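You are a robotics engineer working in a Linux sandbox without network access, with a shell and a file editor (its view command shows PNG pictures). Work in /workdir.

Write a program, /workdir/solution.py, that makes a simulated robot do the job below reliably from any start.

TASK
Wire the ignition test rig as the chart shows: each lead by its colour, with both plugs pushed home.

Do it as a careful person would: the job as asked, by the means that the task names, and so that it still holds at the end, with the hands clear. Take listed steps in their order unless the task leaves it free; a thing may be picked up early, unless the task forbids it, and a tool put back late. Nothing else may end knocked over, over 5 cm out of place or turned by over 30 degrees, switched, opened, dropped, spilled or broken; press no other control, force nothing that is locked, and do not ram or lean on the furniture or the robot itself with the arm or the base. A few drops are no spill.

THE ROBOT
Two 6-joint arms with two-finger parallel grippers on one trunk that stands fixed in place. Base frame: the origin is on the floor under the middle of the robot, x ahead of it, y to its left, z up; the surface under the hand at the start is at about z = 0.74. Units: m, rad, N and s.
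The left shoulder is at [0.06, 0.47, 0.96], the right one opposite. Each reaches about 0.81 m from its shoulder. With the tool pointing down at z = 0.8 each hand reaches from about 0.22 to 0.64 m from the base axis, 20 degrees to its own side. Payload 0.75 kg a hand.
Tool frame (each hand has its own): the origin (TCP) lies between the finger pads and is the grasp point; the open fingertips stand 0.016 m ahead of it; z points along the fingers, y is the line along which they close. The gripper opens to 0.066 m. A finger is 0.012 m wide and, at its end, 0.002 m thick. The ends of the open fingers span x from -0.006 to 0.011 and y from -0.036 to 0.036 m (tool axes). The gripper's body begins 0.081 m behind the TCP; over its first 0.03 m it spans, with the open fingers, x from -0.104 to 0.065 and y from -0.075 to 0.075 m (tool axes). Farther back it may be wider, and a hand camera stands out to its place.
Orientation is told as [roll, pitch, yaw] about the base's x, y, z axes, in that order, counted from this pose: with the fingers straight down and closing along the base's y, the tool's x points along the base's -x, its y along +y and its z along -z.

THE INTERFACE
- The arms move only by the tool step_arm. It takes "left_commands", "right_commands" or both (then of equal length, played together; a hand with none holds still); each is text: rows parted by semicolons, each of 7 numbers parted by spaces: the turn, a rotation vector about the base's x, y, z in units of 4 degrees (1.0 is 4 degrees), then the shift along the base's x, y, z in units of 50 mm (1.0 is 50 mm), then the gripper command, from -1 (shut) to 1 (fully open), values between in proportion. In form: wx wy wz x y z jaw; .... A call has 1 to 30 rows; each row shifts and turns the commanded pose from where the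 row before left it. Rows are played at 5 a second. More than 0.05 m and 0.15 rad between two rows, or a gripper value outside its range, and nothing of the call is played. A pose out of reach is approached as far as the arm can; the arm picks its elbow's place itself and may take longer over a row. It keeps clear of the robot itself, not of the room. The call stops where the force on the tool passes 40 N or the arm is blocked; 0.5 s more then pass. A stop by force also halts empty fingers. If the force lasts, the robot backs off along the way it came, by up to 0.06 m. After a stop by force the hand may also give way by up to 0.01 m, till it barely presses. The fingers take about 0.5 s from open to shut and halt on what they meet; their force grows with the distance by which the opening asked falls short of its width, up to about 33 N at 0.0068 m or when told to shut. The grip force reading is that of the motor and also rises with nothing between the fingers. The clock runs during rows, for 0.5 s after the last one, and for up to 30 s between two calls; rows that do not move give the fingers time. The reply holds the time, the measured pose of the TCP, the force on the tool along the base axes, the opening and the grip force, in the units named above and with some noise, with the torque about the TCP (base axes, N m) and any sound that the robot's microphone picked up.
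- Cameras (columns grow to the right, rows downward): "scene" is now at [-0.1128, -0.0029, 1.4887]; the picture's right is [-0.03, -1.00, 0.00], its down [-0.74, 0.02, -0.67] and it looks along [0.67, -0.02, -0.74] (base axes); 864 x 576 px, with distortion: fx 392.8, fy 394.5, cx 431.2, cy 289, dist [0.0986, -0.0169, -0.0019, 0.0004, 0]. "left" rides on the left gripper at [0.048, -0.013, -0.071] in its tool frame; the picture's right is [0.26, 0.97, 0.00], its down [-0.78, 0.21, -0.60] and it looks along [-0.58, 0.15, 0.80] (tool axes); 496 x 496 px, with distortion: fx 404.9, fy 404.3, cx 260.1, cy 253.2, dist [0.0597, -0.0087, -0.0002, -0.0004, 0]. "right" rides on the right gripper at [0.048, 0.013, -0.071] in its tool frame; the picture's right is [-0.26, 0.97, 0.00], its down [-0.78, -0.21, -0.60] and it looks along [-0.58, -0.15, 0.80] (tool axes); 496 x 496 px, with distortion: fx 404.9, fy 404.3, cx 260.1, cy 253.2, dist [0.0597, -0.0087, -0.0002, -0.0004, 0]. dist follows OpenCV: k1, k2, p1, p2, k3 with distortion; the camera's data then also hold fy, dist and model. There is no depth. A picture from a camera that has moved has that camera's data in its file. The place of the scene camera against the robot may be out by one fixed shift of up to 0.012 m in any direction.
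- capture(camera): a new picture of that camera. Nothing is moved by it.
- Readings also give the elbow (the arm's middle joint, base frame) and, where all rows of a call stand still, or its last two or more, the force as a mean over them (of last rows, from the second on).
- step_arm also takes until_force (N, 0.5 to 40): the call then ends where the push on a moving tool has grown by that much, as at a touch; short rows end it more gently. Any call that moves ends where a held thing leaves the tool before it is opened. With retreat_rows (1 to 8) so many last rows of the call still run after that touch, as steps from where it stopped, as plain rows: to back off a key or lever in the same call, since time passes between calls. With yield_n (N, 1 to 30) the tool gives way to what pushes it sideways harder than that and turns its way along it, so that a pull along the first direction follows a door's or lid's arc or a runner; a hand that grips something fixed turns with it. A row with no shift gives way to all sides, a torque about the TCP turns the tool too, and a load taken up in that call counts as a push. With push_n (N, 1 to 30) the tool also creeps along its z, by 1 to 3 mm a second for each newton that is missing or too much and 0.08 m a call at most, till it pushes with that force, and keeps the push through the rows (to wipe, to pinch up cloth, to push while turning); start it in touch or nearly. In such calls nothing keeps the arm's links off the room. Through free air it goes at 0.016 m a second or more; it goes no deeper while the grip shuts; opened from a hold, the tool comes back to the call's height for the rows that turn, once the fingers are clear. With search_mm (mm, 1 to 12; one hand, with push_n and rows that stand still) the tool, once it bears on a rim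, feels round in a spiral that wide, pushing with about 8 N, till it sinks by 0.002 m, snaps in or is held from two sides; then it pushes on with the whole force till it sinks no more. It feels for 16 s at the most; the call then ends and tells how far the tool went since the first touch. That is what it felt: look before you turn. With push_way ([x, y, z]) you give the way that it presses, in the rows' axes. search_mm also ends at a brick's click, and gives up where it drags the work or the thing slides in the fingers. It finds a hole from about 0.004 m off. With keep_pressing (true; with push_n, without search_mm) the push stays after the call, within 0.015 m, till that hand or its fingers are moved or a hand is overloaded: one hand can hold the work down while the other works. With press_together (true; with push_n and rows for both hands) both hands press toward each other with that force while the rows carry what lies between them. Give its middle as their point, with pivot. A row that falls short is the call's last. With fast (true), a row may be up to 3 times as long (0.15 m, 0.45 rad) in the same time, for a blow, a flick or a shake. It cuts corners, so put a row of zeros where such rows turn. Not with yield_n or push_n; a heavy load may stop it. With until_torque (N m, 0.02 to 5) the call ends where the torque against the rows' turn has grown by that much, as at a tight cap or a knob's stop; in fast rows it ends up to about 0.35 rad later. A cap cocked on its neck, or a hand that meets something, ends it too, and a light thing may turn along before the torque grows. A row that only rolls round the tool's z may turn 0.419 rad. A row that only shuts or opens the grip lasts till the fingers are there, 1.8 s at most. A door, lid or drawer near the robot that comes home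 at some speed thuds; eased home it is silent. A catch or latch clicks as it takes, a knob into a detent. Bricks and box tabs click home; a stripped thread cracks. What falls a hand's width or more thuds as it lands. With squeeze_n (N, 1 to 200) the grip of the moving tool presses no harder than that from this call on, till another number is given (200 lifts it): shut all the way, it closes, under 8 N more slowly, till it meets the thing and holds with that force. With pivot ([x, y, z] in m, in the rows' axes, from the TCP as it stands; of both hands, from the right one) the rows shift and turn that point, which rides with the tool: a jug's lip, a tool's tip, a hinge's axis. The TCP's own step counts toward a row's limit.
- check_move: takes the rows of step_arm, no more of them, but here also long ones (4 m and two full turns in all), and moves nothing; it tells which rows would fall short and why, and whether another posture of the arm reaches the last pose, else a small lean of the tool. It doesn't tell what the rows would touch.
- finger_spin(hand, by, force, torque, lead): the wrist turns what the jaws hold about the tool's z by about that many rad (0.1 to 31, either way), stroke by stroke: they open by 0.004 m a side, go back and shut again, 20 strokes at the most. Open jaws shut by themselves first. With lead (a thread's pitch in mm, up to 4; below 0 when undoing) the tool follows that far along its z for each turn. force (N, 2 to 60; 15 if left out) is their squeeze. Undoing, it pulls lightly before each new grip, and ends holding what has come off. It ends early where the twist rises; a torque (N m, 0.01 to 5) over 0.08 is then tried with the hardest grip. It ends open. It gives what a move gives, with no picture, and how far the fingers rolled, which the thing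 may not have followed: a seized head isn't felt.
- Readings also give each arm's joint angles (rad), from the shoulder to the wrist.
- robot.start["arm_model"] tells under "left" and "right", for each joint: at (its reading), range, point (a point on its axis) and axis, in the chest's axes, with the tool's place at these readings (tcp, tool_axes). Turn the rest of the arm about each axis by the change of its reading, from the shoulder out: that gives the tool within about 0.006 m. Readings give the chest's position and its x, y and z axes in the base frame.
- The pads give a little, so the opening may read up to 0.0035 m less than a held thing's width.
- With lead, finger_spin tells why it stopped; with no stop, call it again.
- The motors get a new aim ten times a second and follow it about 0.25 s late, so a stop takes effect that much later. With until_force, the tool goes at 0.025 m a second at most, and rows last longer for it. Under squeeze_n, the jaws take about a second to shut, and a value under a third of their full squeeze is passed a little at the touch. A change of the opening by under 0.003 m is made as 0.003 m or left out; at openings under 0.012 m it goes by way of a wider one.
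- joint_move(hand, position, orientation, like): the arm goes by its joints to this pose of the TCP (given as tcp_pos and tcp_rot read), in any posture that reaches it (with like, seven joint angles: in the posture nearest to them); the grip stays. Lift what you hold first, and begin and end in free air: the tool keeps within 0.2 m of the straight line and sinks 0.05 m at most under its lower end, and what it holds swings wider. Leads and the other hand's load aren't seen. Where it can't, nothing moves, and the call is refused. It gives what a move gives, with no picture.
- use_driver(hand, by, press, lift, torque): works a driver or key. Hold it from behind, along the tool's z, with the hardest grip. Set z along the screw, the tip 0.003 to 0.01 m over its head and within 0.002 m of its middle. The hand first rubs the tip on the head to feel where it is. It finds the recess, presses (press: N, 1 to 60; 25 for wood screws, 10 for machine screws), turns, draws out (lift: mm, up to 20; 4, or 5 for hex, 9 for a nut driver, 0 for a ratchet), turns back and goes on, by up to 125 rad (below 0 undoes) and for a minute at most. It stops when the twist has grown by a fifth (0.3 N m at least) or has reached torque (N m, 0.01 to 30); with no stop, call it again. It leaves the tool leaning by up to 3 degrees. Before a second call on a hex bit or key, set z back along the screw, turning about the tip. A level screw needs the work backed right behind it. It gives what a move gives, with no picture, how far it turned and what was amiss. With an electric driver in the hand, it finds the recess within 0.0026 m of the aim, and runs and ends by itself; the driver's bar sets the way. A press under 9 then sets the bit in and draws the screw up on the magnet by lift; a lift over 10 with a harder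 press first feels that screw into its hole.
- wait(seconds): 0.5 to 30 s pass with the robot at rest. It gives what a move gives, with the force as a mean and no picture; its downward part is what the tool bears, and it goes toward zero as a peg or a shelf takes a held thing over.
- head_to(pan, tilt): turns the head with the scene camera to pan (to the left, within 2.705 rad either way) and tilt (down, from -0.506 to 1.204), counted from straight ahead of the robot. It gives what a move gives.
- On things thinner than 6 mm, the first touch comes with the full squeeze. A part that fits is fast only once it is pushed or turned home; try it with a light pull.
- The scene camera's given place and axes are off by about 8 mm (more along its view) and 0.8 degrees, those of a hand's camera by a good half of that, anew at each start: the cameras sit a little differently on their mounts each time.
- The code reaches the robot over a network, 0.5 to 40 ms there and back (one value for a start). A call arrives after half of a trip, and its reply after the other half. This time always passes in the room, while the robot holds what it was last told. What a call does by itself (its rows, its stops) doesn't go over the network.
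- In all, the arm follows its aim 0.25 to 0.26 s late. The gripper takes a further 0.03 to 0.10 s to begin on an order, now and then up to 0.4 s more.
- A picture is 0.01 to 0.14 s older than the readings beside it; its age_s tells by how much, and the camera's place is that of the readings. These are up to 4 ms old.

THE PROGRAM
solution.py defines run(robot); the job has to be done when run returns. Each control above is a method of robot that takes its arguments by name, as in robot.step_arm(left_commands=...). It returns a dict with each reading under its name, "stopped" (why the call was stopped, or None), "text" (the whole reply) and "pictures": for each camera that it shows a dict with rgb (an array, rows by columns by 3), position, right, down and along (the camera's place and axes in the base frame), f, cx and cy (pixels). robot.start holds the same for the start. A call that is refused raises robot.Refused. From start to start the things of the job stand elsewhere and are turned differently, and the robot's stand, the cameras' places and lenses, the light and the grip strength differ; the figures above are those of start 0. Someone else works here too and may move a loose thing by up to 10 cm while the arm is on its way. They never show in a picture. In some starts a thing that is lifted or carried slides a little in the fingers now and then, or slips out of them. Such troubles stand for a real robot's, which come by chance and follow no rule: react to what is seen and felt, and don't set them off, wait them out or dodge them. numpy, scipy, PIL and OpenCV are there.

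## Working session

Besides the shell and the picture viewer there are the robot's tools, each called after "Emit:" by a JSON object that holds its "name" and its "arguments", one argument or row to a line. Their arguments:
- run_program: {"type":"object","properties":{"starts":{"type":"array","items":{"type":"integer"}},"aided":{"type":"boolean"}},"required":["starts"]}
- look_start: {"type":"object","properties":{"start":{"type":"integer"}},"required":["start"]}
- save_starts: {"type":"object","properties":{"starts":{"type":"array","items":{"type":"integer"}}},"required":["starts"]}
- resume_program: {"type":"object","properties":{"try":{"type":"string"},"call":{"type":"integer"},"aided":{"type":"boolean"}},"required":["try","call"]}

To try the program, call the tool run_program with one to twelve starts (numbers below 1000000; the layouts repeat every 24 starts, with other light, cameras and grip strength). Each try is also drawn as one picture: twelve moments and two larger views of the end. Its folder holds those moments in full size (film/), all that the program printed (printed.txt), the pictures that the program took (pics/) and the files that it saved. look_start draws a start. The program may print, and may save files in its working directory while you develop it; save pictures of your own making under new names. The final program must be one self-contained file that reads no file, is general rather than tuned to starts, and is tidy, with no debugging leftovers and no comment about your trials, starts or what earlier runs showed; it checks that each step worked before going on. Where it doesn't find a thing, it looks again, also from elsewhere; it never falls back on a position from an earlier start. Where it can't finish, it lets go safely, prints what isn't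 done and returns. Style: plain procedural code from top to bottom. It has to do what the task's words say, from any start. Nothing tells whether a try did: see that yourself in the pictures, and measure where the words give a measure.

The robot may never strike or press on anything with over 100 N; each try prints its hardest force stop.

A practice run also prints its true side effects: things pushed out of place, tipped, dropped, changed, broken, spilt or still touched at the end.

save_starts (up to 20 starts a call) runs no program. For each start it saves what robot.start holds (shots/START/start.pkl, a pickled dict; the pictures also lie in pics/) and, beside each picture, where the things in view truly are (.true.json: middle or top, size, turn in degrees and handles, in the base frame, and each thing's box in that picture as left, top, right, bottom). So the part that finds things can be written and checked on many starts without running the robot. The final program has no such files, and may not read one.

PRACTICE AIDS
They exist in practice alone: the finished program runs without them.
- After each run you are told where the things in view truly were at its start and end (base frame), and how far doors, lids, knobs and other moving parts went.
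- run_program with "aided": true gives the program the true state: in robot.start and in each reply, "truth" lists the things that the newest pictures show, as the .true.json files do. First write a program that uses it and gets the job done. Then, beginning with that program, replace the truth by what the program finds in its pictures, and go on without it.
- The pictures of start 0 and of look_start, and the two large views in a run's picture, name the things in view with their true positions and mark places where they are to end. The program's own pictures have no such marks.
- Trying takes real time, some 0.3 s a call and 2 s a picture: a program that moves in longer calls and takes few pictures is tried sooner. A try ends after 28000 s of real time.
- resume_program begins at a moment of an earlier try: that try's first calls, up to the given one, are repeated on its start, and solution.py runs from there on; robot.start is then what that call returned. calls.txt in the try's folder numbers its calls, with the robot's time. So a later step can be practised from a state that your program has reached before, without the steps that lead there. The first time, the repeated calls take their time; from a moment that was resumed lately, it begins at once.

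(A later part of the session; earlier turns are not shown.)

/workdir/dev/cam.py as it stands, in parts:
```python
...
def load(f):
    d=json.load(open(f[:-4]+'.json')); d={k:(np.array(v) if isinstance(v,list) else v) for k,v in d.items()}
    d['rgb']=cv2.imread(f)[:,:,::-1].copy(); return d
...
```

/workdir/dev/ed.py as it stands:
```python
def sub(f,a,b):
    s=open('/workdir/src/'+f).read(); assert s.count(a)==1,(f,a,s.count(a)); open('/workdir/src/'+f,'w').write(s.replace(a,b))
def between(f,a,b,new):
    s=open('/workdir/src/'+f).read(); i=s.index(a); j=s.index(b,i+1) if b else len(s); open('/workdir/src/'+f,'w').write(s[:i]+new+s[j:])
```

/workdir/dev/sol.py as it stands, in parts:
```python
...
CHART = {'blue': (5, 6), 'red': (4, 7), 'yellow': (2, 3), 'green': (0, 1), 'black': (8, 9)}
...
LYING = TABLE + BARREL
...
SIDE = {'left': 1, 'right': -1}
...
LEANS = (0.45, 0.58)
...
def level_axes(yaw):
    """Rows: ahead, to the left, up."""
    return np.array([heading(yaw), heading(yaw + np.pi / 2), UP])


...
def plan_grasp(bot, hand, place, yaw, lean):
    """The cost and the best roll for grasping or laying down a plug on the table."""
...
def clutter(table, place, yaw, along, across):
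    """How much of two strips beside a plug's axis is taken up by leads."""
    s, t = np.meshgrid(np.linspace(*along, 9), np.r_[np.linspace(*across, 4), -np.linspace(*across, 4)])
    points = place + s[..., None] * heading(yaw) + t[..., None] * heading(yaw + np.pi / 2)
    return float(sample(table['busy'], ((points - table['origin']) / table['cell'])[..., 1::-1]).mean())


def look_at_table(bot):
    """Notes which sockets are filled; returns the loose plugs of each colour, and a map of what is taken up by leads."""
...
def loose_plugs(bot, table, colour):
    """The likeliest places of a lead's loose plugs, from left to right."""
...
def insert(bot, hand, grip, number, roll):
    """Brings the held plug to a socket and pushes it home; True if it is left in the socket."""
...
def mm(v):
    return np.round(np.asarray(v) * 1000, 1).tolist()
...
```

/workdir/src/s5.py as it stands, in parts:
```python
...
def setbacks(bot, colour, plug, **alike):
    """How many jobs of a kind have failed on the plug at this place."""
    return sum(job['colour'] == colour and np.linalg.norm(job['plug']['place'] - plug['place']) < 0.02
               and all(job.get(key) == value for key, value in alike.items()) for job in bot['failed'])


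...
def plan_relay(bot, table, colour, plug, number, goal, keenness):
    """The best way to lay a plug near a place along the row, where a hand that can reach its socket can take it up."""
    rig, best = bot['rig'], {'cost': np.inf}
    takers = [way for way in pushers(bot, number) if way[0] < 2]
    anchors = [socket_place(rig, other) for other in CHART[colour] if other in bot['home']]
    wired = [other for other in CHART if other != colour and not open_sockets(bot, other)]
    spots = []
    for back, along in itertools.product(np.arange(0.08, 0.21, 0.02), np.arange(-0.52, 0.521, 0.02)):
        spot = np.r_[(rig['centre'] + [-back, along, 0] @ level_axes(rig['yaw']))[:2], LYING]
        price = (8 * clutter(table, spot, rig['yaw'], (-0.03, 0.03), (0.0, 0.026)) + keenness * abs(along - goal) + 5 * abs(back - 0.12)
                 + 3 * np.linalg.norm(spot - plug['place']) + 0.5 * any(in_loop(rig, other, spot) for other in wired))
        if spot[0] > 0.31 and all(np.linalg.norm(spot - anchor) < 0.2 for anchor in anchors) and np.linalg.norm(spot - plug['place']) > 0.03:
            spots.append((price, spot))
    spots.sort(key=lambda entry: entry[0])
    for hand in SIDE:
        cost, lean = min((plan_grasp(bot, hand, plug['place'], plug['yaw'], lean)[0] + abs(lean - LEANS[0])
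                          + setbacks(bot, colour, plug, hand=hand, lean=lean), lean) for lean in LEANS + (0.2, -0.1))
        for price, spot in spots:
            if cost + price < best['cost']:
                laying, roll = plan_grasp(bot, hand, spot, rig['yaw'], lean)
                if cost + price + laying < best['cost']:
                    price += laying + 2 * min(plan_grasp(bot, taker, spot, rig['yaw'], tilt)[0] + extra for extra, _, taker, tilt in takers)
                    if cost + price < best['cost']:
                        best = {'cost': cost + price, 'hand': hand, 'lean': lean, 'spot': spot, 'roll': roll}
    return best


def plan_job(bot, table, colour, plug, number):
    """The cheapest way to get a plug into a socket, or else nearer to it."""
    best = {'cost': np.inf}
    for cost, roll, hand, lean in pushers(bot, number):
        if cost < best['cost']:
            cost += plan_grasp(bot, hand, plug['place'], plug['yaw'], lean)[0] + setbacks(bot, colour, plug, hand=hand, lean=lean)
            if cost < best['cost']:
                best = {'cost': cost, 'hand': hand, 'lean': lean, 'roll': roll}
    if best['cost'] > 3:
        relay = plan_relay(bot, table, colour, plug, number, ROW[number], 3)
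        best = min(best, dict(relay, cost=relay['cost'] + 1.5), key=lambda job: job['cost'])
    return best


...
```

```bash
cd /workdir; cat src/s3.py src/s4.py
```

```text
# Finding the rig and calibrating the cameras and arms on it

def socket_place(rig, number):
    return rig['centre'] + ROW[number] * heading(rig['yaw'] + np.pi / 2)


def find_row(view):
    """The row of brass sockets in a head picture: how well it matches, its centre, its yaw and its apparent scale."""
    cell = 0.002
    grid, rgb, seen = flat_view(view, np.array([0.53, 0.0, SOCKET_HEIGHT]), np.eye(3), (0.19, 0.56), cell)
    rgb = rgb / np.median(rgb[seen], axis=0)
    level = np.log(rgb.min(-1) + 0.05)
    warm = np.log(rgb[..., 0] + 0.05) - np.log(rgb[..., 2] + 0.05)
    spot, around = annulus(-1, 0.006, cell, 0.02), annulus(0.010, 0.016, cell, 0.02)
    spots = np.sqrt(ramp(filtered(level, around - spot), 0.05, 0.6) * ramp(filtered(warm, spot - around), 0, 0.25))
    spots = cv2.GaussianBlur(spots * ramp(filtered(level, around), -0.3, 0) * seen, (0, 0), 1)
    padded = np.pad(spots, 170)
    best = (-1, None, None, None)
    for yaw, scale in itertools.product(np.arange(-0.25, 0.25, 0.008), np.arange(0.96, 1.041, 0.005)):
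        shifts = 170 + np.round(np.outer(ROW * scale / cell, level_axes(yaw)[1, :2])).astype(int)
        total = sum(padded[i:i + spots.shape[0], j:j + spots.shape[1]] for i, j in shifts) / len(ROW)
        if total.max() > best[0]:
            best = (total.max(), grid[np.unravel_index(total.argmax(), total.shape)], yaw, scale)
    return best


def fit_mount(view, opening):
    """How far a hand's camera sits from its told place, by the edges of the fingers in its picture."""
    points, ahead, inner = [], [], []
    for side in (1, -1):
        face = side * (opening / 2 + 0.0002)
        front, rear = np.array([FINGER_FRONT, face, FINGER_END]), np.array([FINGER_REAR, face, FINGER_END])
        for corner, way, lengths in ((front, [-0.361, side * 0.099, -1], np.linspace(0.001, 0.03, 16)),
                                     (front, [1, 0, 0], np.linspace(0.0015, 0.0085, 10)),
                                     (rear + [0, side * 0.0022, 0], [0.2, side * 0.433, -1], np.linspace(0.001, 0.025, 16))):
            points += list(corner + np.outer(lengths, way))
            ahead += list(corner + np.outer(lengths + 0.001, way))
            inner += [(front + rear) / 2 + [0, side * 0.001, -0.015]] * len(lengths)
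    points = np.array(points)
    normals = outward(view, (points, np.array(ahead)), np.array(inner))[1]
    grey = cv2.GaussianBlur(view['rgb'].mean(-1), (0, 0), 1.5)
    shifts = np.array(list(itertools.product(np.arange(-0.014, 0.0141, 0.001), repeat=3)))
    pixels = project(view, points - shifts[:, None])
    inside, outside = sample(grey, pixels - 3 * normals), sample(grey, pixels + 3 * normals)
    step = (outside - inside) / (outside + inside + 10)
    shift = shifts[np.minimum(np.abs(step) + step / 2, 0.15).mean(1).argmax()]
    for reach in (6, 3, 2):
        edges, strength = find_edges(view['rgb'], project(view, points - shift), normals, reach, any_step)
        fit = least_squares(lambda s: ((project(view, points - s) - edges) * normals).sum(1) * ramp(strength, 0.02, 0.08),
                            shift, loss='cauchy', f_scale=0.5, x_scale=0.001)
        shift = fit.x
    return shift, np.mean((np.abs(fit.fun) < 0.8) & (strength > 0.03))


def fit_ring(view, centre, axes, radius, in_plane):
    """Fits the rim of a socket's brass ring, keeping it to its plane if that is known; also gives the share of the rim found."""
    free = axes[1:] if in_plane else axes
    shift = np.zeros(len(free))
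    angles = np.linspace(0, 2 * np.pi, 48, endpoint=False)
    rim, next_to = (centre + radius * (np.outer(np.cos(a), axes[1]) + np.outer(np.sin(a), axes[2])) for a in (angles, angles + 0.02))
    for reach in (6, 3, 2):
        pixels, normals = outward(view, (rim + shift @ free, next_to + shift @ free), centre + shift @ free)
        edges, strength = find_edges(view['rgb'], pixels, normals, reach, brass_to_white)
        weight = ramp(strength, 0.08, 0.18) * visible(view, edges + 2 * normals) * visible(view, edges - 2 * normals)
        fit = least_squares(lambda s: np.r_[((project(view, rim + s @ free) - edges) * normals).sum(1) * weight, s * [20, 100, 100][-len(s):]],
                            shift, loss='cauchy', f_scale=0.5, x_scale=0.001)
        shift = fit.x
    return centre + shift @ free, np.mean((np.abs(fit.fun[:len(rim)]) < 0.8) & (weight > 0.5))


def find_rings(view, middle, yaw, halves, radius=RING, in_plane=False):
    """Socket rings on the rig's front near a place, as centres with the share of the rim that was seen."""
    cell, axes = 0.001, level_axes(yaw)
    grid, rgb, seen = flat_view(view, middle, axes[1:], np.array(halves) + 0.012, cell)
    if seen.sum() < 100:
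        return []
    level = rgb.min(-1)
    white = np.median(rgb[seen & (level >= np.percentile(level[seen], 80))], axis=0) + 1
    hue, saturation = hue_and_saturation(rgb / white)
    brass = ramp(saturation, 0.2, 0.45) * ramp(np.abs(hue - 40), 24, 14) * seen
    inner, outer = annulus(0.0035, RING - 0.0008, cell), annulus(RING + 0.0012, RING + 0.004, cell)
    score = filtered(brass, inner - outer) * ramp(filtered((rgb / white).min(-1) * seen, outer) / (filtered(seen, outer) + 0.01), 0.25, 0.45)
    balanced = dict(view, rgb=(view['rgb'] / white).astype(np.float32))
    peaks = grid[(score > 0.2) & (score == ndimage.maximum_filter(score, 21))]
    return [fit_ring(balanced, place, axes, radius, in_plane) for place in peaks]


def survey(bot, hand):
    """Takes pictures of the sockets with one hand from several postures, and finds its camera's place by the fingers in them."""
    side, rig = SIDE[hand], bot['rig']
    set_jaws(bot, hand, FULL_OPENING)
    shots = []
    for along, yaw, lean, roll, distance in SURVEY:
        axes = attitude(rig['yaw'] + yaw * side, lean, roll * side)
        aim = rig['centre'] + along * side * level_axes(rig['yaw'])[1]
        for retreat in np.arange(0, 0.15, 0.01):
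            place = aim - distance * axes @ [-0.58, 0.15 * side, 0.8] + retreat * np.array([-0.7, 0.5 * side, 0.3])
            place[2] = max(place[2], 0.815)
            if place[0] < aim[0] - 0.075 and effort(bot, hand, place, axes, 0.6) < 3:
                break
        if travel(bot, hand, place, axes, 0.82, 0.02):
            shots.append({'hand': hand, 'view': tool_look(bot, hand), 'reading': (read_joints(bot, hand), *read_pose(bot, hand))})
    opening = width(bot, hand)
    park(bot, hand)
    fits = [fit_mount(shot['view'], opening) for shot in shots]
    shift = np.median([shift for shift, share in fits if share > 0.6] or [np.zeros(3)], axis=0)
    say('mount', hand, mm(shift), [round(share, 2) for _, share in fits], mm(np.std([a for a, _ in fits], axis=0)))  #D
    bot['mount'][hand] = bot['mount'][hand] + shift
    return [dict(shot, view=without_fingers(dict(shot['view'], eye=shot['view']['eye'] + shift), opening)) for shot in shots]


def rings_in_shot(bot, shot, least_share):
    """The rings in a survey picture, as seen from the camera in the tool's axes."""
    place, axes = corrected(bot, shot['hand'], *shot['reading'], bot['offsets'][shot['hand']])
    view, rig = carried(shot['view'], place, axes), bot['rig']
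    middle = view['eye'] + view['axes'][2] * (rig['centre'][0] - view['eye'][0]) / view['axes'][2, 0]
    rings = find_rings(view, np.r_[middle[:2], SOCKET_HEIGHT], rig['yaw'], (0.15, 0.04))
    return [(centre - view['eye']) @ axes for centre, share in rings if share > least_share]


def calibrate(bot, shots, least_share):
    """Solves the rig's place and each arm's joint offsets from the rings in the survey; True if they agree well."""
    rings = [rings_in_shot(bot, shot, least_share) for shot in shots]
    owner = np.array([shot['hand'] for shot, seen in zip(shots, rings) for _ in seen])
    if min(np.sum(owner == hand) for hand in SIDE) < 6:
        return False

    def unpack(x):
        rig = {'centre': bot['rig']['centre'] + np.r_[0.015 * x[:2], 0], 'yaw': bot['rig']['yaw'] + 0.02 * x[2]}
        return rig, dict(zip(SIDE, x[3:15].reshape(2, 6) * [0.025, 0.015, 0.015, 0.06, 0.06, 0.06])), dict(zip(SIDE, 1 + 0.03 * x[15:]))

    def misses(x, slide=0.0):
        """For each ring seen and each socket: the miss across the line of sight (mm) and along it (per cent)."""
        rig, offsets, scales = unpack(x)
        sockets = np.array([socket_place(rig, number) for number in range(len(ROW))]) + [0, slide, 0]
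        rows = []
        for shot, seen in zip(shots, rings):
            place, axes = corrected(bot, shot['hand'], *shot['reading'], offsets[shot['hand']])
            wanted = (sockets - place) @ axes - shot['view']['eye']
            for ring in seen:
                distance = np.linalg.norm(ring)
                depth = np.linalg.norm(wanted, axis=1) / (distance * scales[shot['hand']]) - 1
                rows.append(np.c_[(unit(wanted) - unit(ring)) * distance * 1000, depth * 100])
        return np.array(rows)

    # The ring pattern tells which socket is which, once it is slid along the row to its best match for each hand.
    x = np.zeros(17)
    slid = np.array([misses(x, slide) for slide in np.arange(-0.06, 0.061, 0.004)])
    match = np.exp(-0.5 * (np.abs(slid[..., 1]).min(-1) / 10) ** 2)
    table = np.array([slid[match[:, owner == hand].sum(1).argmax(), k] for k, hand in enumerate(owner)])
    for _ in range(3):
        labels = (np.arange(len(owner)), np.linalg.norm(table, axis=-1).argmin(1))
        x = least_squares(lambda x: np.r_[misses(x)[labels].ravel(), x], x, loss='soft_l1', max_nfev=15).x
        table = misses(x)
    errors = np.linalg.norm(table[labels][:, :3], axis=1)
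    rig, offsets, scales = unpack(x)
    say('calibration', mm(rig['centre']), 'yaw %.2f' % np.degrees(rig['yaw']), [np.degrees(o).round(1).tolist() for o in offsets.values()], [round(s, 3) for s in scales.values()], 'rings', [int(np.sum(owner == h)) for h in SIDE], 'errors', np.percentile(errors, [50, 90, 100]).round(1))  #D
    if min(np.mean(errors[owner == hand] < 3) for hand in SIDE) < 0.7:
        return False
    bot.update(rig=rig, offsets=offsets, ring={hand: RING * scales[hand] for hand in SIDE})
    return True


def locate_rig(bot):
    """Finds the rig, calibrates both arms on it and corrects the head camera to match; False if that fails."""
    for pan, tilt in ((0.0, 0.85), (0.05, 0.95), (-0.05, 0.75)):
        bot['reading'] = bot['robot'].head_to(pan=pan, tilt=tilt)
        bot['calls'] += 1  #D
        view = head_look(bot)
        score, centre, yaw, scale = find_row(view)
        say('row', round(score, 2), mm(centre), round(yaw, 3), round(scale, 3))  #D
        if score < 0.45:
            continue
        bot['rig'] = {'centre': centre, 'yaw': yaw}
        shots = survey(bot, 'left') + survey(bot, 'right')
        pickle.dump(([dict(s, view=dict(s['view'], rgb=s['view']['rgb'].astype(np.uint8), clear=s['view']['clear'].astype(np.uint8))) for s in shots], bot['rig'], bot['model']), open('survey.pkl', 'wb'))  #D
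        if calibrate(bot, shots, 0.5) and calibrate(bot, shots, 0.75):
            turn = level_axes(bot['rig']['yaw'] - yaw).T
            eye = bot['rig']['centre'] + turn @ (view['eye'] - centre) / scale
            bot['head'] = (eye - turn @ view['eye'], turn)
            return True
    return False


# Finding plugs

def colour_maps(rgb, seen, cell):
    """How much each place of a view of the table looks like each lead."""
    rgb = np.where(seen[..., None], rgb / (np.median(rgb[seen], axis=0) + 1), 1).astype(np.float32)
    hue, saturation = hue_and_saturation(rgb)
    maps = {}
    for colour, centre in HUES.items():
        strength = saturation * ramp(np.abs((hue - centre + 180) % 360 - 180), 32, 18)
        full = np.clip(np.sort(strength, axis=None)[-int(1e-4 / cell ** 2)], 0.45, 1.2)
        maps[colour] = ramp(strength, 0.1, 0.85 * full)
    level = cv2.GaussianBlur(rgb.max(-1), (0, 0), 0.0006 / cell)
    disc = cv2.getStructuringElement(cv2.MORPH_ELLIPSE, (int(0.022 / cell) | 1,) * 2)
    ground = cv2.morphologyEx(np.minimum(level, 1.15), cv2.MORPH_CLOSE, disc)
    maps['black'] = ramp(level / (ground + 0.01), 0.85, 0.5) * ramp(saturation, 0.4, 0.25) * ramp(ground, 0.45, 0.65)
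    return maps


def plug_template(yaw, cell):
    half = int(0.04 / cell)
    dx, dy = np.mgrid[-half:half + 1, -half:half + 1] * cell
    s = dx * np.cos(yaw) + dy * np.sin(yaw)
    t = np.abs(dy * np.cos(yaw) - dx * np.sin(yaw))

    def patch(s0, s1, t0, t1):
        inside = ramp(np.minimum(s - s0, s1 - s), -cell / 2, cell / 2) * ramp(np.minimum(t - t0, t1 - t), -cell / 2, cell / 2)
        return inside / inside.sum()

    return (0.7 * patch(-0.013, 0.013, 0.002, 0.0055) + 0.3 * patch(-0.036, -0.013, -1, 0.0025)
            - 0.4 * patch(-0.02, 0.014, 0.008, 0.012) - 0.3 * patch(0.017, 0.036, 0.002, 0.007)
            - 0.2 * patch(0.028, 0.038, -1, 0.004) - 0.3 * patch(-0.034, -0.018, 0.0055, 0.008)).astype(np.float32)


def plug_candidates(member, grid, cell, count):
    """The places in a colour map that look most like a lying plug, best first."""
    yaws = np.radians(np.arange(-180, 180, 7.5))
    scores = np.array([filtered(member, plug_template(yaw, cell)) for yaw in yaws])
    best, which = scores.max(0), scores.argmax(0)
    found = []
    while len(found) < count and best.max() > 0.2:
        spot = np.unravel_index(best.argmax(), best.shape)
        found.append({'place': grid[spot], 'yaw': yaws[which[spot]], 'score': float(best[spot])})
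        offset, way = grid - grid[spot], heading(yaws[which[spot]])
        best[np.linalg.norm(offset - np.clip(offset @ way, -0.025, 0.012)[..., None] * way, axis=-1) < 0.011] = 0
    return found


def filled_sockets(rig, view):
    """The sockets that a head picture shows with a plug of the right colour in them."""
    cell, axes = 0.001, level_axes(rig['yaw'])
    grid, rgb, seen = flat_view(view, rig['centre'] - 0.06 * axes[0], axes, (0.07, 0.36), cell)
    barrels = {colour: ndimage.uniform_filter(member, (21, 7)) for colour, member in colour_maps(rgb, seen, cell).items()}
    return {number for colour in CHART for number in CHART[colour]
            if barrels[colour][np.linalg.norm(grid - socket_place(rig, number) + FRONT * axes[0], axis=-1) < 0.004].max() > 0.5}


def table_maps(bot, view, centre, halves, cell):
    """Colour maps of the table before the rig, without the plugs that are home."""
    axes = level_axes(bot['rig']['yaw'])
    box = np.array(list(itertools.product((-0.04, 0.0), (-0.008, 0.008), (-0.008, 0.008)))) @ axes
    view = covered(view, *(socket_place(bot['rig'], number) + box for number in bot['home']))
    grid, rgb, seen = flat_view(view, np.r_[centre[:2], LYING], np.eye(3), halves, cell)
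    seen &= (grid - bot['rig']['centre']) @ axes[0] < -0.004
    seen[0, 0] = True
    return grid, colour_maps(rgb, seen, cell)


def plug_axis(state):
    """A plug's state is its middle, its yaw and its pitch."""
    return np.cos(state[4]) * heading(state[3]) + np.sin(state[4]) * UP


def plug_outline(view, state):
    """Outline points of a plug with their neighbours, points inside them, and which of them its own barrel leaves in sight."""
    axis = plug_axis(state)
    to_eye = view['eye'] - state[:3]
    facing = to_eye - axis * (to_eye @ axis)
    distance = np.linalg.norm(facing)
    facing = facing / distance
    across = np.cross(axis, facing)
    flip = 0.0 if to_eye @ axis < 0 else np.pi
    rows = []
    for side in (1, -1):
        for s0, s1, r0, r1, count in ((REAR + 0.002, FRONT - 0.002, BARREL, BARREL, 12), (TAIL + 0.001, REAR - 0.003, 0.0028, 0.0038, 6),
                                      (TIP - 0.007, TIP - 0.002, PIN, PIN, 4)):
            flare = (r1 - r0) / (s1 - s0)
            s, r = np.linspace(s0, s1, count), np.linspace(r0, r1, count)
            graze = side * np.arccos(np.clip((r + flare * (to_eye @ axis - s)) / distance, -1, 1))
            rows += list(np.c_[s, r, graze, s + 0.0002, r + 0.0002 * flare, graze, s])
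    rim = BARREL - 0.0003
    rows += [(FRONT, rim, a, FRONT, rim, a + 0.02, FRONT - 0.004) for a in flip + np.linspace(-1.0, 1.0, 9)]
    rows += [(REAR, rim, a, REAR, rim, a + 0.02, REAR + 0.004) for a in flip + np.array([-2.1, -1.9, 1.9, 2.1])]
    rows = np.array(rows)
    points = [state[:3] + np.outer(s, axis) + np.outer(r * np.cos(a), facing) + np.outer(r * np.sin(a), across)
              for s, r, a in (rows[:, :3].T, rows[:, 3:6].T)]
    end = state[:3] + (TIP - PIN) * axis
    sight = unit(view['eye'] - end)
    onward = unit(axis - sight * (axis @ sight))
    angles = np.linspace(-0.8, 0.8, 7)
    dome = [end + PIN * (np.outer(np.cos(a), onward) + np.outer(np.sin(a), across)) for a in (angles, angles + 0.02)]
    inner = np.vstack([state[:3] + np.outer(rows[:, 6], axis), np.tile(end, (len(angles), 1))])
    points = np.concatenate([points, dome], axis=1)
    beyond, back = (points[0] - state[:3]) @ axis - FRONT, points[0] - view['eye']
    crossing = points[0] - back * (beyond / np.maximum(back @ axis, 1e-6))[:, None] - state[:3] - FRONT * axis
    return points, inner, (beyond < 0.001) | (np.linalg.norm(crossing, axis=1) > BARREL + 0.0003)


def fit_plug(view, start, expected, spread, reaches):
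    """Fits a plug's outline to the edges in a picture, held near an expected state; gives the share of the outline found."""
    state, steps = np.array(start, float), np.array([1e-5] * 3 + [1e-3] * 2)
    for reach in reaches:
        points, inner, shown = plug_outline(view, state)
        pixels, normals = outward(view, points, inner)
        edges, strength = find_edges(view['rgb'], pixels, normals, reach, any_step)
        shown &= visible(view, pixels)
        weight = ramp(strength, 0.03, 0.1) * shown

        def misses(s):
            return np.r_[((project(view, plug_outline(view, s)[0][0]) - edges) * normals).sum(1) * weight, 0.3 * (s - expected) / spread]

        for _ in range(4):
            now = misses(state)
            trust = np.r_[1 / np.hypot(1, now[:-5] / max(0.4, reach / 6)), np.ones(5)]
            slopes = np.array([misses(state + step) - now for step in np.diag(steps)]).T
            state = state - steps * np.linalg.lstsq(slopes * trust[:, None], now * trust, rcond=None)[0]
    return state, np.sum((np.abs(misses(state)[:-5]) < 0.8) & (weight > 0.3)) / max(shown.sum(), 20)


def likeness(view, spot):
    """How much each pixel of a hand's picture looks like each lead, against the table round a spot."""
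    _, ground, seen = flat_view(view, np.r_[spot[:2], TABLE], np.eye(3), (0.06, 0.06), 0.003)
    ground = np.median(ground[seen] if seen.any() else view['rgb'].reshape(-1, 3), axis=0)
    rgb = cv2.GaussianBlur(view['rgb'], (0, 0), 1.0) / (ground + 1).astype(np.float32)
    hue, saturation = hue_and_saturation(rgb)
    maps = {colour: ramp(saturation, 0.14, 0.34) * ramp(np.abs((hue - centre + 180) % 360 - 180), 36, 18) for colour, centre in HUES.items()}
    level = rgb.mean(-1)
    whitest_near = cv2.dilate(rgb.min(-1), np.ones((21, 21))) + 0.01
    maps['black'] = ramp(saturation, 0.45, 0.25) * np.maximum(ramp(level, 0.95, 0.45), ramp(level / whitest_near, 0.85, 0.68))
    return maps


def match_plug(view, member, state, turns, shifts, prices, count):
    """The turned and shifted states of a plug that best fit a picture's edges and a map of its colour, with their scores."""
    smooth, scores, states = cv2.GaussianBlur(view['rgb'], (0, 0), 1.5), [], []
    for turn, price in zip(turns, prices):
        turned = state + np.r_[0, 0, 0, turn]
        points, inner, _ = plug_outline(view, turned)
        along = (points[0] - state[:3]) @ plug_axis(turned)
        body = along < FRONT + 0.001
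        normals = outward(view, points, inner)[1][body]
        pixels = project(view, points[0][body] + shifts[:, None])
        edge = ramp(any_step(sample(smooth, pixels - 2 * normals), sample(smooth, pixels + 2 * normals)), 0.02, 0.2)
        inside, outside = (sample(member, pixels + k * normals) for k in (-3, 3))
        fits = (edge * inside + inside - 0.5 * outside - 0.7) * visible(view, pixels)
        scores.append(np.average(fits, 1, np.where(along[body] > FRONT - 0.001, 2, 1)) - price)
        states.append(turned + np.pad(shifts, ((0, 0), (0, 2))))
    scores, states, found = np.concatenate(scores), np.concatenate(states), []
    for _ in range(count):
        found.append((scores.max(), states[scores.argmax()]))
        scores[np.linalg.norm((states - found[-1][1]) / [0.003, 0.003, 0.002, 0.3, 0.15], axis=1) < 1] = -np.inf
    return found


def see_lying(view, member, state, reach):
    """The state of a lying plug that a hand's picture shows within reach of where it is expected, or None."""
    steps = np.linspace(-reach, reach, 1 + int(2 * reach / 0.0015))
    shifts = np.array(list(itertools.product(steps, steps, [0])))
    yaws = np.arange(-0.15, 0.16, 0.075) if reach < 0.015 else np.arange(-np.pi, np.pi, np.pi / 24)
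    prices = [0.05 * np.linalg.norm(shifts, axis=1) / reach + 0.03 * abs(yaw) for yaw in yaws]
    fits = []
    for score, start in match_plug(view, member, state, np.outer(yaws, [1, 0]), shifts, prices, 8):
        state, share = fit_plug(view, start, start, np.array([0.004, 0.004, 0.0015, 0.1, 0.03]), (6, 4, 2, 2))
        fits.append((share + 0.5 * score, state))
    merit, state = max(fits, key=lambda fit: fit[0])
    say('  plug merit %.2f' % merit, mm(state[:3]), state[3:].round(2))  #D
    BOT['seen'] = (merit, state)  #D
    return state if merit > 0.65 else None


def crowding(view, others, state, along, across, heights):
    """How much of two boxes beside a plug's axis a picture shows taken up by other leads."""
    s, t, h = np.meshgrid(np.linspace(*along, 7), np.r_[np.linspace(*across, 4), -np.linspace(*across, 4)], heights)
    pixels = project(view, state[:3] + np.c_[s.ravel(), t.ravel(), h.ravel()] @ level_axes(state[3]))[None]
    return float(np.mean((sample(others, pixels) > 0.7) & visible(view, pixels)))


def see_gap(view, state, yaw):
    """How far a plug stands out of its socket, by the crescent of brass above it; None if that is not made out."""
    axes, angles = level_axes(yaw), np.linspace(0.7, np.pi - 0.7, 13)
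    spokes = np.outer(np.cos(angles), axes[1]) + np.outer(np.sin(angles), UP)

    def arcs(centres, radius, contrast):
        inside, outside = (sample(view['rgb'], project(view, centres[:, None] + (radius + step) * spokes)) for step in (-0.0005, 0.0005))
        return np.maximum(contrast(inside, outside), 0).mean(1)

    shifts = np.array(list(itertools.product(np.arange(-0.005, 0.016, 0.0002), np.arange(-0.002, 0.0021, 0.0004), [0])))
    centres = state[:3] + FRONT * plug_axis(state) + shifts @ axes
    rims = arcs(centres, RING, brass_to_white)
    gaps = np.arange(0, 0.012, 0.0002)
    noses = arcs(centres[rims.argmax()] - np.outer(gaps, axes[0]), BARREL + 0.0003, any_step)
    say('  gap', mm(gaps[noses.argmax()]), 'rim %.2f nose %.2f' % (rims.max(), noses.max()))  #D
    return gaps[noses.argmax()] if rims.max() > 0.3 and noses.max() > 0.1 else None


def see_held(view, member, grip, opening):
    """Refits the plug between the fingers; the view and the state are told in the frame of the grip."""
    frame = attitude(0, grip['lean'], 0)
    view = covered(view, finger_corners(np.sign(view['eye'][1]), opening + 0.001, 0.055, 0.0006) @ frame.T)
    shifts = np.array(list(itertools.product(np.arange(-0.009, 0.0091, 0.0005), [-0.0005, 0, 0.0005], np.arange(-0.005, 0.0051, 0.0005))))
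    pitches = np.arange(-0.4, 0.41, 0.04)
    prices = [0.012 * np.hypot(np.linalg.norm(shifts / [0.003, 0.001, 0.0015], axis=1), pitch / 0.06) for pitch in pitches]
    fits = []
    for score, start in match_plug(view, member, grip['state'], np.outer(pitches, [0, 1]), shifts, prices, 4):
        fits.append((*fit_plug(view, start, grip['state'], np.array([0.004, 0.0004, 0.002, 0.015, 0.06]), (4, 3, 2, 2)), score))
    return max(fits, key=lambda fit: fit[1] + 2 * fit[2])[:2]
```

```bash
cd /workdir; cat src/dbg.py dev/t31.py dev/build.py dev/ed.py dev/res.sh dev/lg.sh; ls runs
```

```text
RESUME = None
LOG = []
def mm(v):
    return np.round(np.asarray(v) * 1000, 1).tolist()
BOT = {}
def say(*a, level=1):
    line = '[%d] ' % BOT['b']['calls'] + ' '.join(str(x) for x in a)
    with open('log.txt', 'a') as f: f.write(line + '\n')
def note_sounds(bot, hand):
    r = bot['reading']
    extra = [l for l in r['text'].split('\n') if l.strip() and not l.startswith(('left', 'right', 'chest', 'head', 'time', 'stops so far'))]
    if r['stopped']: say('STOP', hand, r['stopped'], mm(pose(bot, hand)[0]), r[hand + '_force'])
    elif extra: say('   text', extra)
def restore(bot):
    BOT['b'] = bot; bot['calls'] = 0
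    if RESUME:
        bot.update(pickle.load(open(RESUME, 'rb')) if isinstance(RESUME, str) else pickle.loads(RESUME))
        bot['pushes'] = {}
        return True
def summary(bot):
    print('jobs', bot['jobs'], 'failed', len(bot['failed']), 'calls', bot['calls'])
def checkpoint(bot):
    pickle.dump({k: v for k, v in bot.items() if k not in ('robot', 'reading')}, open('state%04d.pkl' % bot['calls'], 'wb'))
def sketch(bot, view, state, tag, extra=None):
    pickle.dump((dict(view, rgb=view['rgb'].astype(np.uint8), clear=view['clear'].astype(np.uint8), extra=extra), state), open('v%04d_%s_%d.pkl' % (bot['calls'], tag, len(os.listdir('.'))), 'wb'))
def sketch_table(bot, table):
    view = table['view']
    pickle.dump((dict(view, rgb=view['rgb'].astype(np.uint8), clear=None), table['plugs'], bot['rig'], set(bot['home']), bot['reading'].get('truth')), open('t%04d.pkl' % bot['calls'], 'wb'))
def tell_truth(bot, hand, grip, number):
    if 'truth' not in bot['reading']: return
    r = bot['robot'].wait(seconds=0.5); bot['calls'] += 1
    middle = tool_point(bot, hand, held_point(grip, 0))
    things = [t for t in r.get('truth', []) if 'plug' in t['name']]
    if things:
        t = min(things, key=lambda t: np.linalg.norm(t['centre'] - middle))
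        axis = pose(bot, hand)[1] @ unit(held_point(grip, 1) - held_point(grip, 0))
        say('  truth', mm(t['centre']), '-believed', mm(t['centre'] - middle), 'yaw', t['yaw'] + 90, round(np.degrees(np.arctan2(axis[1], axis[0])), 1), 'tilt', t['tilt'], round(np.degrees(np.arcsin(axis[2])), 1), t.get('foot_top_z'))

def note_stiffness(bot, hand, sent, free, force, depth):
    r = bot['reading']; q = read_joints(bot, hand)
    if force == 2: LOG.append([hand, bot['calls']])
    if free and LOG and force <= 16: LOG[-1].append((sent - q, -forward(bot, hand, q)[2].T @ np.r_[r[hand + '_force'], r[hand + '_torque']]))
    pickle.dump(LOG, open('stiff.pkl', 'wb'))
# plan the sorting moves on saved first head views
import sys,pickle,glob,time; sys.path.insert(0,'/workdir/dev')
import sol; from sol import *
sol.say=lambda *a,**k:print('    ',*a)
for r in sorted(glob.glob('/workdir/runs/024*')):
    st=pickle.load(open(sorted(glob.glob(r+'/state*'))[0],'rb')); st.update(reading={'chest position':[0,0,0.96]},moved=[],pushes={})
    v=pickle.load(open(sorted(glob.glob(r+'/t*.pkl'))[0],'rb'))[0]; v['rgb']=v['rgb'].astype(np.float32); v['clear']=np.ones(v['rgb'].shape[:2],np.float32)
    sol.head_look=lambda b:v
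    t=time.time(); table=look_at_table(st); job=choose_job(st,table); print(r[14:],mm(st['rig']['centre']),job['colour'],job['hand'],job['lean'],job['roll'],mm(job.get('spot',0)),'%.1f s'%(time.time()-t))
import sys,re,glob
# build.py [final] [resume-state-file]
src=''.join(open(f).read() for f in sorted(glob.glob('/workdir/src/s[0-9].py')))
if 'final' in sys.argv:
    out=[]
    for l in src.split('\n'):
        if l.endswith('#D'):
            pass
            continue
        out.append(l)
    src='\n'.join(out).replace('resumed or ','')
else:
    dbg=open('/workdir/src/dbg.py').read()
    if len(sys.argv)>1: dbg=dbg.replace('RESUME = None','RESUME = %r'%open(sys.argv[1],'rb').read())
    src+=dbg
    open('/workdir/dev/sol.py','w').write(src)
open('/workdir/solution.py','w').write(src)
compile(src,'solution.py','exec')
def sub(f,a,b):
    s=open('/workdir/src/'+f).read(); assert s.count(a)==1,(f,a,s.count(a)); open('/workdir/src/'+f,'w').write(s.replace(a,b))
def between(f,a,b,new):
    s=open('/workdir/src/'+f).read(); i=s.index(a); j=s.index(b,i+1) if b else len(s); open('/workdir/src/'+f,'w').write(s[:i]+new+s[j:])
#!/bin/bash
# res.sh run-prefix : short account of each try
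for d in /workdir/runs/$1*; do echo "== $(basename $d)"; grep -E "JOB|SETBACK|STOP|pushed|INSPECT|gap |no grasp|plug merit|shut|touched \[" $d/log.txt | python3 -c "
import sys,re
out=[];insp=[]
for l in sys.stdin:
    n=l.split(']')[0][1:]; w=l.split()
    if 'JOB' in l: out.append('\n %s %s%s%s%s'%(n,w[2][:3],w[3],w[4][0],' relay' if 'relay' in l else ''))
    elif 'INSPECT' in l: out.append(('\n %s I'%n if not out[-1].startswith((' g','\n %s I'%n)) and ' I' not in ''.join(out[-3:]) else ' I')+w[2])
    elif ' gap ' in l: out.append(' g%s'%w[2] if float(w[2])>0.5 else '')
    elif 'merit' in l: out.append(' m%s'%w[3] if float(w[3])<0.85 else '')
    elif 'shut' in l: out.append(' w%s'%w[2] if not 0.0095<float(w[2])<0.011 else '')
    elif 'touched' in l: out.append(' T')
    elif 'pushed' in l: out.append(' %s/%s%s'%(w[2],w[4],'*' if w[6]=='True' else ''))
    elif 'STOP' in l: out.append(' STOP@%s'%n)
    elif 'SETBACK' in l: out.append(' FAIL')
    elif 'no grasp' in l: out.append(' nograsp')
print(''.join(out).replace('\n',' |'))
"; done
#!/bin/bash
# lg.sh run first last [all]
f=$(ls -d /workdir/runs/$1* | head -1)/log.txt
awk -v a=${2:-0} -v b=${3:-99999} '{n=substr($1,2)+0; if(n>=a&&n<=b)print}' $f | grep -v "stops so far" | sed 's/np.float64//g; s/, /,/g' | { if [ -z "$4" ]; then grep -vE "creep|push [0-9]|option|  fit |heard: snap"; else cat; fi; } | cut -c1-${W:-200}
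002_start1
004_start0
005_start0
006_start0
007_start0
008_start0
009_start0
010_start0
011_start0
012_start0
012_start1
012_start2
013_start0
014_start0
015_start5
016_start5
017_start0
018_start0
019_start0
019_start12
019_start21
019_start9
020_start0
021_start0
021_start9
022_start9
023_start9
024_start12
024_start24
024_start33
024_start7
025_start33
```

```bash
cd /workdir; cat > dev/t32.py <<'EOF'
# break down the price of parking spots on saved first head views
import sys,pickle,glob,time; sys.path.insert(0,'/workdir/dev')
import sol; from sol import *
sol.say=lambda *a,**k:None
for r in sorted(glob.glob('/workdir/runs/024*')):
    st=pickle.load(open(sorted(glob.glob(r+'/state*'))[0],'rb')); st.update(reading={'chest position':[0,0,0.96]},moved=[],pushes={})
    v=pickle.load(open(sorted(glob.glob(r+'/t*.pkl'))[0],'rb'))[0]; v['rgb']=v['rgb'].astype(np.float32); v['clear']=np.ones(v['rgb'].shape[:2],np.float32)
    sol.head_look=lambda b:v
    table=look_at_table(st); rig=st['rig']; print(r[14:],mm(rig['centre']))
    for c in CHART: print('  ',c,[(mm(p['place'][:2]),round(p['yaw'],2)) for p in loose_plugs(st,table,c)])
    for hand,al in (('left',(0.3,0.36,0.42,0.48)),('right',(-0.3,-0.36,-0.42,-0.48))):
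        for a in al:
            row=[]
            for back in np.arange(0.08,0.21,0.02):
                spot=np.r_[(rig['centre'] + [-back, a, 0] @ level_axes(rig['yaw']))[:2], LYING]
                row.append('%.2f/%.1f/%.1f'%(8*clutter(table, spot, rig['yaw'], (-0.03, 0.03), (0.0, 0.026)),plan_grasp(st,hand,spot,rig['yaw'],0.45)[0],plan_grasp(st,hand,spot,rig['yaw'],0.58)[0]))
            print('  ',hand[0],a,' '.join(row))
EOF
python3 dev/t32.py
```

```text
024_start12 [469.6, -50.1, 766.0]
   blue [([362.0, -96.6], np.float64(0.52)), ([414.5, -188.1], np.float64(0.13))]
   red [([368.0, -308.1], np.float64(-0.52)), ([335.0, -369.6], np.float64(-0.52))]
   yellow [([369.5, 236.4], np.float64(0.0)), ([374.0, 167.4], np.float64(0.0))]
   green [([368.0, 17.4], np.float64(-0.13)), ([362.0, -53.1], np.float64(-0.13))]
   black [([390.5, -153.6], np.float64(0.0)), ([390.5, -222.6], np.float64(0.0))]
   l 0.3 0.50/0.0/0.0 0.79/0.0/0.0 0.88/0.0/0.0 0.65/0.0/0.0 0.53/0.0/0.0 0.53/0.0/0.0 0.51/0.0/0.0
   l 0.36 0.00/0.3/0.1 0.00/0.3/0.0 0.00/0.3/0.0 0.00/0.3/0.0 0.00/0.3/0.0 0.00/0.3/0.0 0.00/0.1/0.0
   l 0.42 0.00/1.0/0.1 0.00/1.0/0.0 0.00/0.8/0.0 0.00/0.6/0.0 0.00/0.4/0.0 0.00/0.2/0.0 0.00/0.0/0.0
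   l 0.48 0.00/1.5/0.0 0.00/1.3/0.0 0.00/1.1/0.0 0.00/0.8/0.0 0.00/0.3/0.0 0.00/0.0/0.0 0.00/0.0/0.0
   r -0.3 0.02/0.3/0.0 0.46/0.3/0.0 0.90/0.3/0.0 1.22/0.1/0.0 1.24/0.0/0.0 0.89/0.0/0.0 0.70/0.0/0.0
   r -0.36 0.01/0.6/0.0 0.03/0.4/0.0 0.03/0.3/0.0 0.04/0.0/0.0 0.01/0.0/0.0 0.00/0.0/0.0 0.00/0.0/0.0
   r -0.42 0.00/1.1/0.0 0.00/0.7/0.0 0.00/0.3/0.0 0.00/0.0/0.0 0.00/0.0/0.0 0.00/0.0/0.0 0.00/0.0/0.0
   r -0.48 0.00/0.7/0.0 0.00/0.5/0.0 0.00/0.3/0.0 0.00/0.0/0.0 0.00/0.0/0.0 0.00/0.0/0.0 0.01/0.0/0.0
024_start24 [512.6, 6.4, 766.0]
   blue [([425.0, 87.4], np.float64(0.26)), ([444.5, 19.9], np.float64(0.26))]
   red [([401.0, -208.1], np.float64(0.26)), ([425.0, -274.1], np.float64(0.26))]
   yellow [([366.5, 318.4], np.float64(0.26)), ([380.0, 247.9], np.float64(0.13))]
   green [([393.5, 199.9], np.float64(0.26)), ([413.0, 132.4], np.float64(0.26))]
   black [([386.0, -47.6], np.float64(0.13)), ([390.5, -116.6], np.float64(0.13))]
   l 0.3 0.00/0.3/0.1 0.04/0.3/0.0 0.38/0.3/0.0 0.69/0.3/0.0 0.82/0.3/0.0 0.78/0.2/0.0 0.64/0.1/0.0
   l 0.36 0.00/0.5/0.3 0.00/0.5/0.0 0.00/0.6/0.0 0.00/0.5/0.0 0.00/0.4/0.0 0.00/0.3/0.0 0.00/0.1/0.0
   l 0.42 0.00/1.1/0.3 0.00/1.1/0.0 0.00/1.1/0.0 0.00/1.0/0.0 0.00/0.6/0.0 0.00/0.3/0.0 0.00/0.0/0.0
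   l 0.48 0.00/1.4/0.3 0.00/1.3/0.0 0.00/1.2/0.0 0.00/1.1/0.0 0.00/0.7/0.0 0.00/0.3/0.0 0.00/0.0/0.0
   r -0.3 1.28/0.3/0.0 1.51/0.3/0.0 1.46/0.3/0.0 1.19/0.2/0.0 1.09/0.1/0.0 0.92/0.0/0.0 0.76/0.0/0.0
   r -0.36 0.00/0.4/0.0 0.00/0.4/0.0 0.00/0.3/0.0 0.00/0.3/0.0 0.00/0.3/0.0 0.00/0.1/0.0 0.00/0.0/0.0
   r -0.42 0.00/1.0/0.0 0.00/1.0/0.0 0.00/0.7/0.0 0.00/0.5/0.0 0.00/0.3/0.0 0.00/0.1/0.0 0.00/0.0/0.0
   r -0.48 0.00/1.4/0.0 0.00/1.2/0.0 0.00/1.1/0.0 0.00/0.8/0.0 0.00/0.4/0.0 0.00/0.0/0.0 0.00/0.0/0.0
024_start33 [564.2, 54.9, 766.0]
   blue [([471.5, 123.9], np.float64(-0.13)), ([461.0, 54.9], np.float64(-0.13))]
   red [([393.5, -194.1], np.float64(0.26)), ([411.5, -261.6], np.float64(0.26))]
   yellow [([509.0, 303.9], np.float64(0.13)), ([519.5, 231.9], np.float64(0.0))]
   green [([494.0, 264.9], np.float64(0.0)), ([492.5, 198.9], np.float64(0.0))]
   black [([422.0, -3.6], np.float64(-0.26)), ([404.0, -71.1], np.float64(-0.26))]
   l 0.3 0.00/0.3/0.6 0.00/0.3/0.4 0.00/0.4/0.3 0.00/0.4/0.3 0.00/0.3/0.0 0.00/0.3/0.0 0.00/0.5/0.0
   l 0.36 0.00/1.0/1.1 0.00/1.0/0.9 0.00/1.0/0.5 0.00/1.0/0.3 0.00/1.1/0.0 0.00/1.1/0.0 0.00/1.0/0.0
   l 0.42 0.00/1.3/1.5 0.00/1.4/1.2 0.00/2.0/0.7 0.00/1.8/0.3 0.00/1.6/0.0 0.00/1.4/0.0 0.00/1.1/0.0
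   l 0.48 0.00/0.8/1.0 0.00/1.0/0.8 0.00/1.0/0.5 0.00/1.0/0.3 0.00/1.0/0.0 0.00/1.0/0.0 0.00/0.8/0.0
   r -0.3 0.00/0.0/0.0 0.03/0.0/0.0 0.51/0.0/0.0 1.03/0.0/0.0 1.28/0.0/0.0 1.06/0.0/0.0 0.50/0.0/0.0
   r -0.36 0.00/0.2/0.2 0.00/0.3/0.1 0.00/0.3/0.0 0.00/0.3/0.0 0.01/0.3/0.0 0.11/0.3/0.0 0.33/0.2/0.0
   r -0.42 0.00/0.4/0.3 0.00/0.4/0.3 0.00/0.5/0.1 0.00/0.5/0.0 0.00/0.4/0.0 0.00/0.3/0.0 0.00/0.3/0.0
   r -0.48 0.00/1.0/0.7 0.00/1.0/0.4 0.00/1.0/0.2 0.00/1.0/0.0 0.00/1.0/0.0 0.00/0.7/0.0 0.00/0.4/0.0
024_start7 [512.7, 18.0, 766.0]
   blue [([458.0, 61.5], np.float64(-0.52)), ([423.5, 0.0], np.float64(-0.52))]
   red [([414.5, -123.0], np.float64(0.0)), ([417.5, -193.5], np.float64(0.0))]
   yellow [([446.0, 366.0], np.float64(0.13)), ([452.0, 295.5], np.float64(0.13))]
   green [([435.5, 232.5], np.float64(0.0)), ([434.0, 162.0], np.float64(0.0))]
   black [([204.5, 370.5], np.float64(-1.57)), ([204.5, 346.5], np.float64(-1.57))]
   l 0.3 0.93/0.3/0.0 0.51/0.3/0.0 0.24/0.3/0.0 0.12/0.2/0.0 0.38/0.1/0.0 0.50/0.0/0.0 0.54/0.0/0.0
   l 0.36 0.97/0.7/0.0 0.63/0.7/0.0 0.38/0.3/0.0 0.44/0.3/0.0 0.39/0.3/0.0 0.26/0.1/0.0 0.10/0.0/0.0
   l 0.42 0.00/1.0/0.0 0.00/1.0/0.0 0.00/0.7/0.0 0.00/0.5/0.0 0.00/0.2/0.0 0.00/0.0/0.0 0.00/0.0/0.0
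   l 0.48 0.00/1.2/0.0 0.00/1.1/0.0 0.00/1.0/0.0 0.00/0.5/0.0 0.00/0.2/0.0 0.00/0.0/0.0 0.00/0.0/0.0
   r -0.3 0.02/0.2/0.3 0.02/0.3/0.1 0.02/0.3/0.0 0.00/0.2/0.0 0.00/0.1/0.0 0.00/0.0/0.0 0.00/0.2/0.0
   r -0.36 0.00/0.3/0.3 0.00/0.3/0.3 0.00/0.3/0.1 0.00/0.3/0.0 0.00/0.5/0.0 0.00/0.4/0.0 0.00/0.3/0.0
   r -0.42 0.00/1.0/0.6 0.00/1.0/0.3 0.00/1.1/0.0 0.00/1.1/0.0 0.00/1.0/0.0 0.00/0.6/0.0 0.00/0.4/0.0
   r -0.48 0.00/2.2/0.8 0.00/2.0/0.3 0.00/1.7/0.0 0.00/1.4/0.0 0.00/1.2/0.0 0.00/0.8/0.0 0.00/0.3/0.0
```

```bash
cd /workdir/dev; cat > p10.py <<'EOF'
from ed import *
between('s5.py',"    for hand in SIDE:\n        cost, lean = min((plan_grasp(bot, hand, plug['place']","def plan_job","""    for hand, lean in itertools.product(SIDE, LEANS + (0.2, -0.1)):
        cost = (plan_grasp(bot, hand, plug['place'], plug['yaw'], lean)[0] + 0.5 * (lean not in LEANS)
                + setbacks(bot, colour, plug, hand=hand, lean=lean))
        for price, spot in spots[:60]:
            if cost + price < best['cost']:
                laying, roll = plan_grasp(bot, hand, spot, rig['yaw'], lean)
                if cost + price + laying < best['cost']:
                    price += laying + min(plan_grasp(bot, taker, spot, rig['yaw'], tilt)[0] + extra for extra, _, taker, tilt in takers)
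                    if cost + price < best['cost']:
                        best = {'cost': cost + price, 'hand': hand, 'lean': lean, 'spot': spot, 'roll': roll}
    return best


""")
sub('s5.py',"keenness * abs(along - goal) + 5 * abs(back - 0.12)\n                 + 3 * np.linalg.norm(spot - plug['place'])","keenness * abs(along - goal) + 12 * abs(back - 0.12)\n                 + 2 * np.linalg.norm(spot - plug['place'])")
sub('s5.py',"if spot[0] > 0.31 and","if spot[0] > 0.325 and")
EOF
python3 p10.py; cd ..; python3 dev/build.py; python3 dev/t31.py 2>&1 | cut -c1-220
python3 - <<'EOF'
import sys,pickle,glob; sys.path.insert(0,'/workdir/dev')
from sol import *
for f in sorted(glob.glob('/workdir/runs/024_start7/t*.pkl'))[:3]:
    d=pickle.load(open(f,'rb')); print(f[-9:],[(mm(p['place'][:2]),round(p['score'],2)) for p in d[1]['black']])
EOF
```

```text
       option green 0 [368.0, 17.4, 746.0] yaw -0.13 score 0.72 base -18.00 job 0.93 left [354.2, 351.3, 746.0] 0.41033244356745197
       option black 9 [390.5, -222.6, 746.0] yaw 0.00 score 0.56 base -17.47 job 0.96 right [344.6, -488.7, 746.0] -0.44602352390672406
024_start12 [469.6, -50.1, 766.0] green left 0.58 0 [354.2, 351.3, 746.0] 2.5 s
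       option black 9 [390.5, -116.6, 746.0] yaw 0.13 score 0.71 base -18.00 job 1.24 right [389.8, -392.7, 746.0] -0.4061079923709707
       option green 0 [393.5, 199.9, 746.0] yaw 0.26 score 0.73 base -17.99 job 0.60 left [395.7, 447.3, 746.0] 0.4359668820631533
024_start24 [512.6, 6.4, 766.0] green left 0.58 0 [395.7, 447.3, 746.0] 2.9 s
       option black 9 [404.0, -71.1, 746.0] yaw -0.26 score 0.78 base -18.00 job 1.46 right [421.7, -384.3, 746.0] -0.4423528604890666
       option green 0 [494.0, 264.9, 746.0] yaw 0.00 score 0.77 base -17.88 job 1.06 left [406.3, 435.8, 746.0] 0.3736859905235674
024_start33 [564.2, 54.9, 766.0] green left 0.58 0 [406.3, 435.8, 746.0] 4.7 s
       option green 0 [435.5, 232.5, 746.0] yaw 0.00 score 0.74 base -17.87 job 0.67 left [380.5, 494.8, 746.0] 0.47458910506904123
024_start7 [512.7, 18.0, 766.0] green left 0.58 0 [380.5, 494.8, 746.0] 2.6 s
t0037.pkl [([461.0, -153.0], 0.72), ([204.5, 370.5], 0.65), ([204.5, 346.5], 0.57), ([206.0, 495.0], 0.56), ([206.0, 546.0], 0.56)]
t0104.pkl [([461.0, -153.0], 0.74), ([204.5, 357.0], 0.67), ([206.0, 501.0], 0.57), ([206.0, 546.0], 0.56), ([204.5, 394.5], 0.55)]
t0176.pkl [([461.0, -153.0], 0.74), ([204.5, 357.0], 0.64), ([206.0, 498.0], 0.57), ([206.0, 546.0], 0.56), ([204.5, 394.5], 0.55)]
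```

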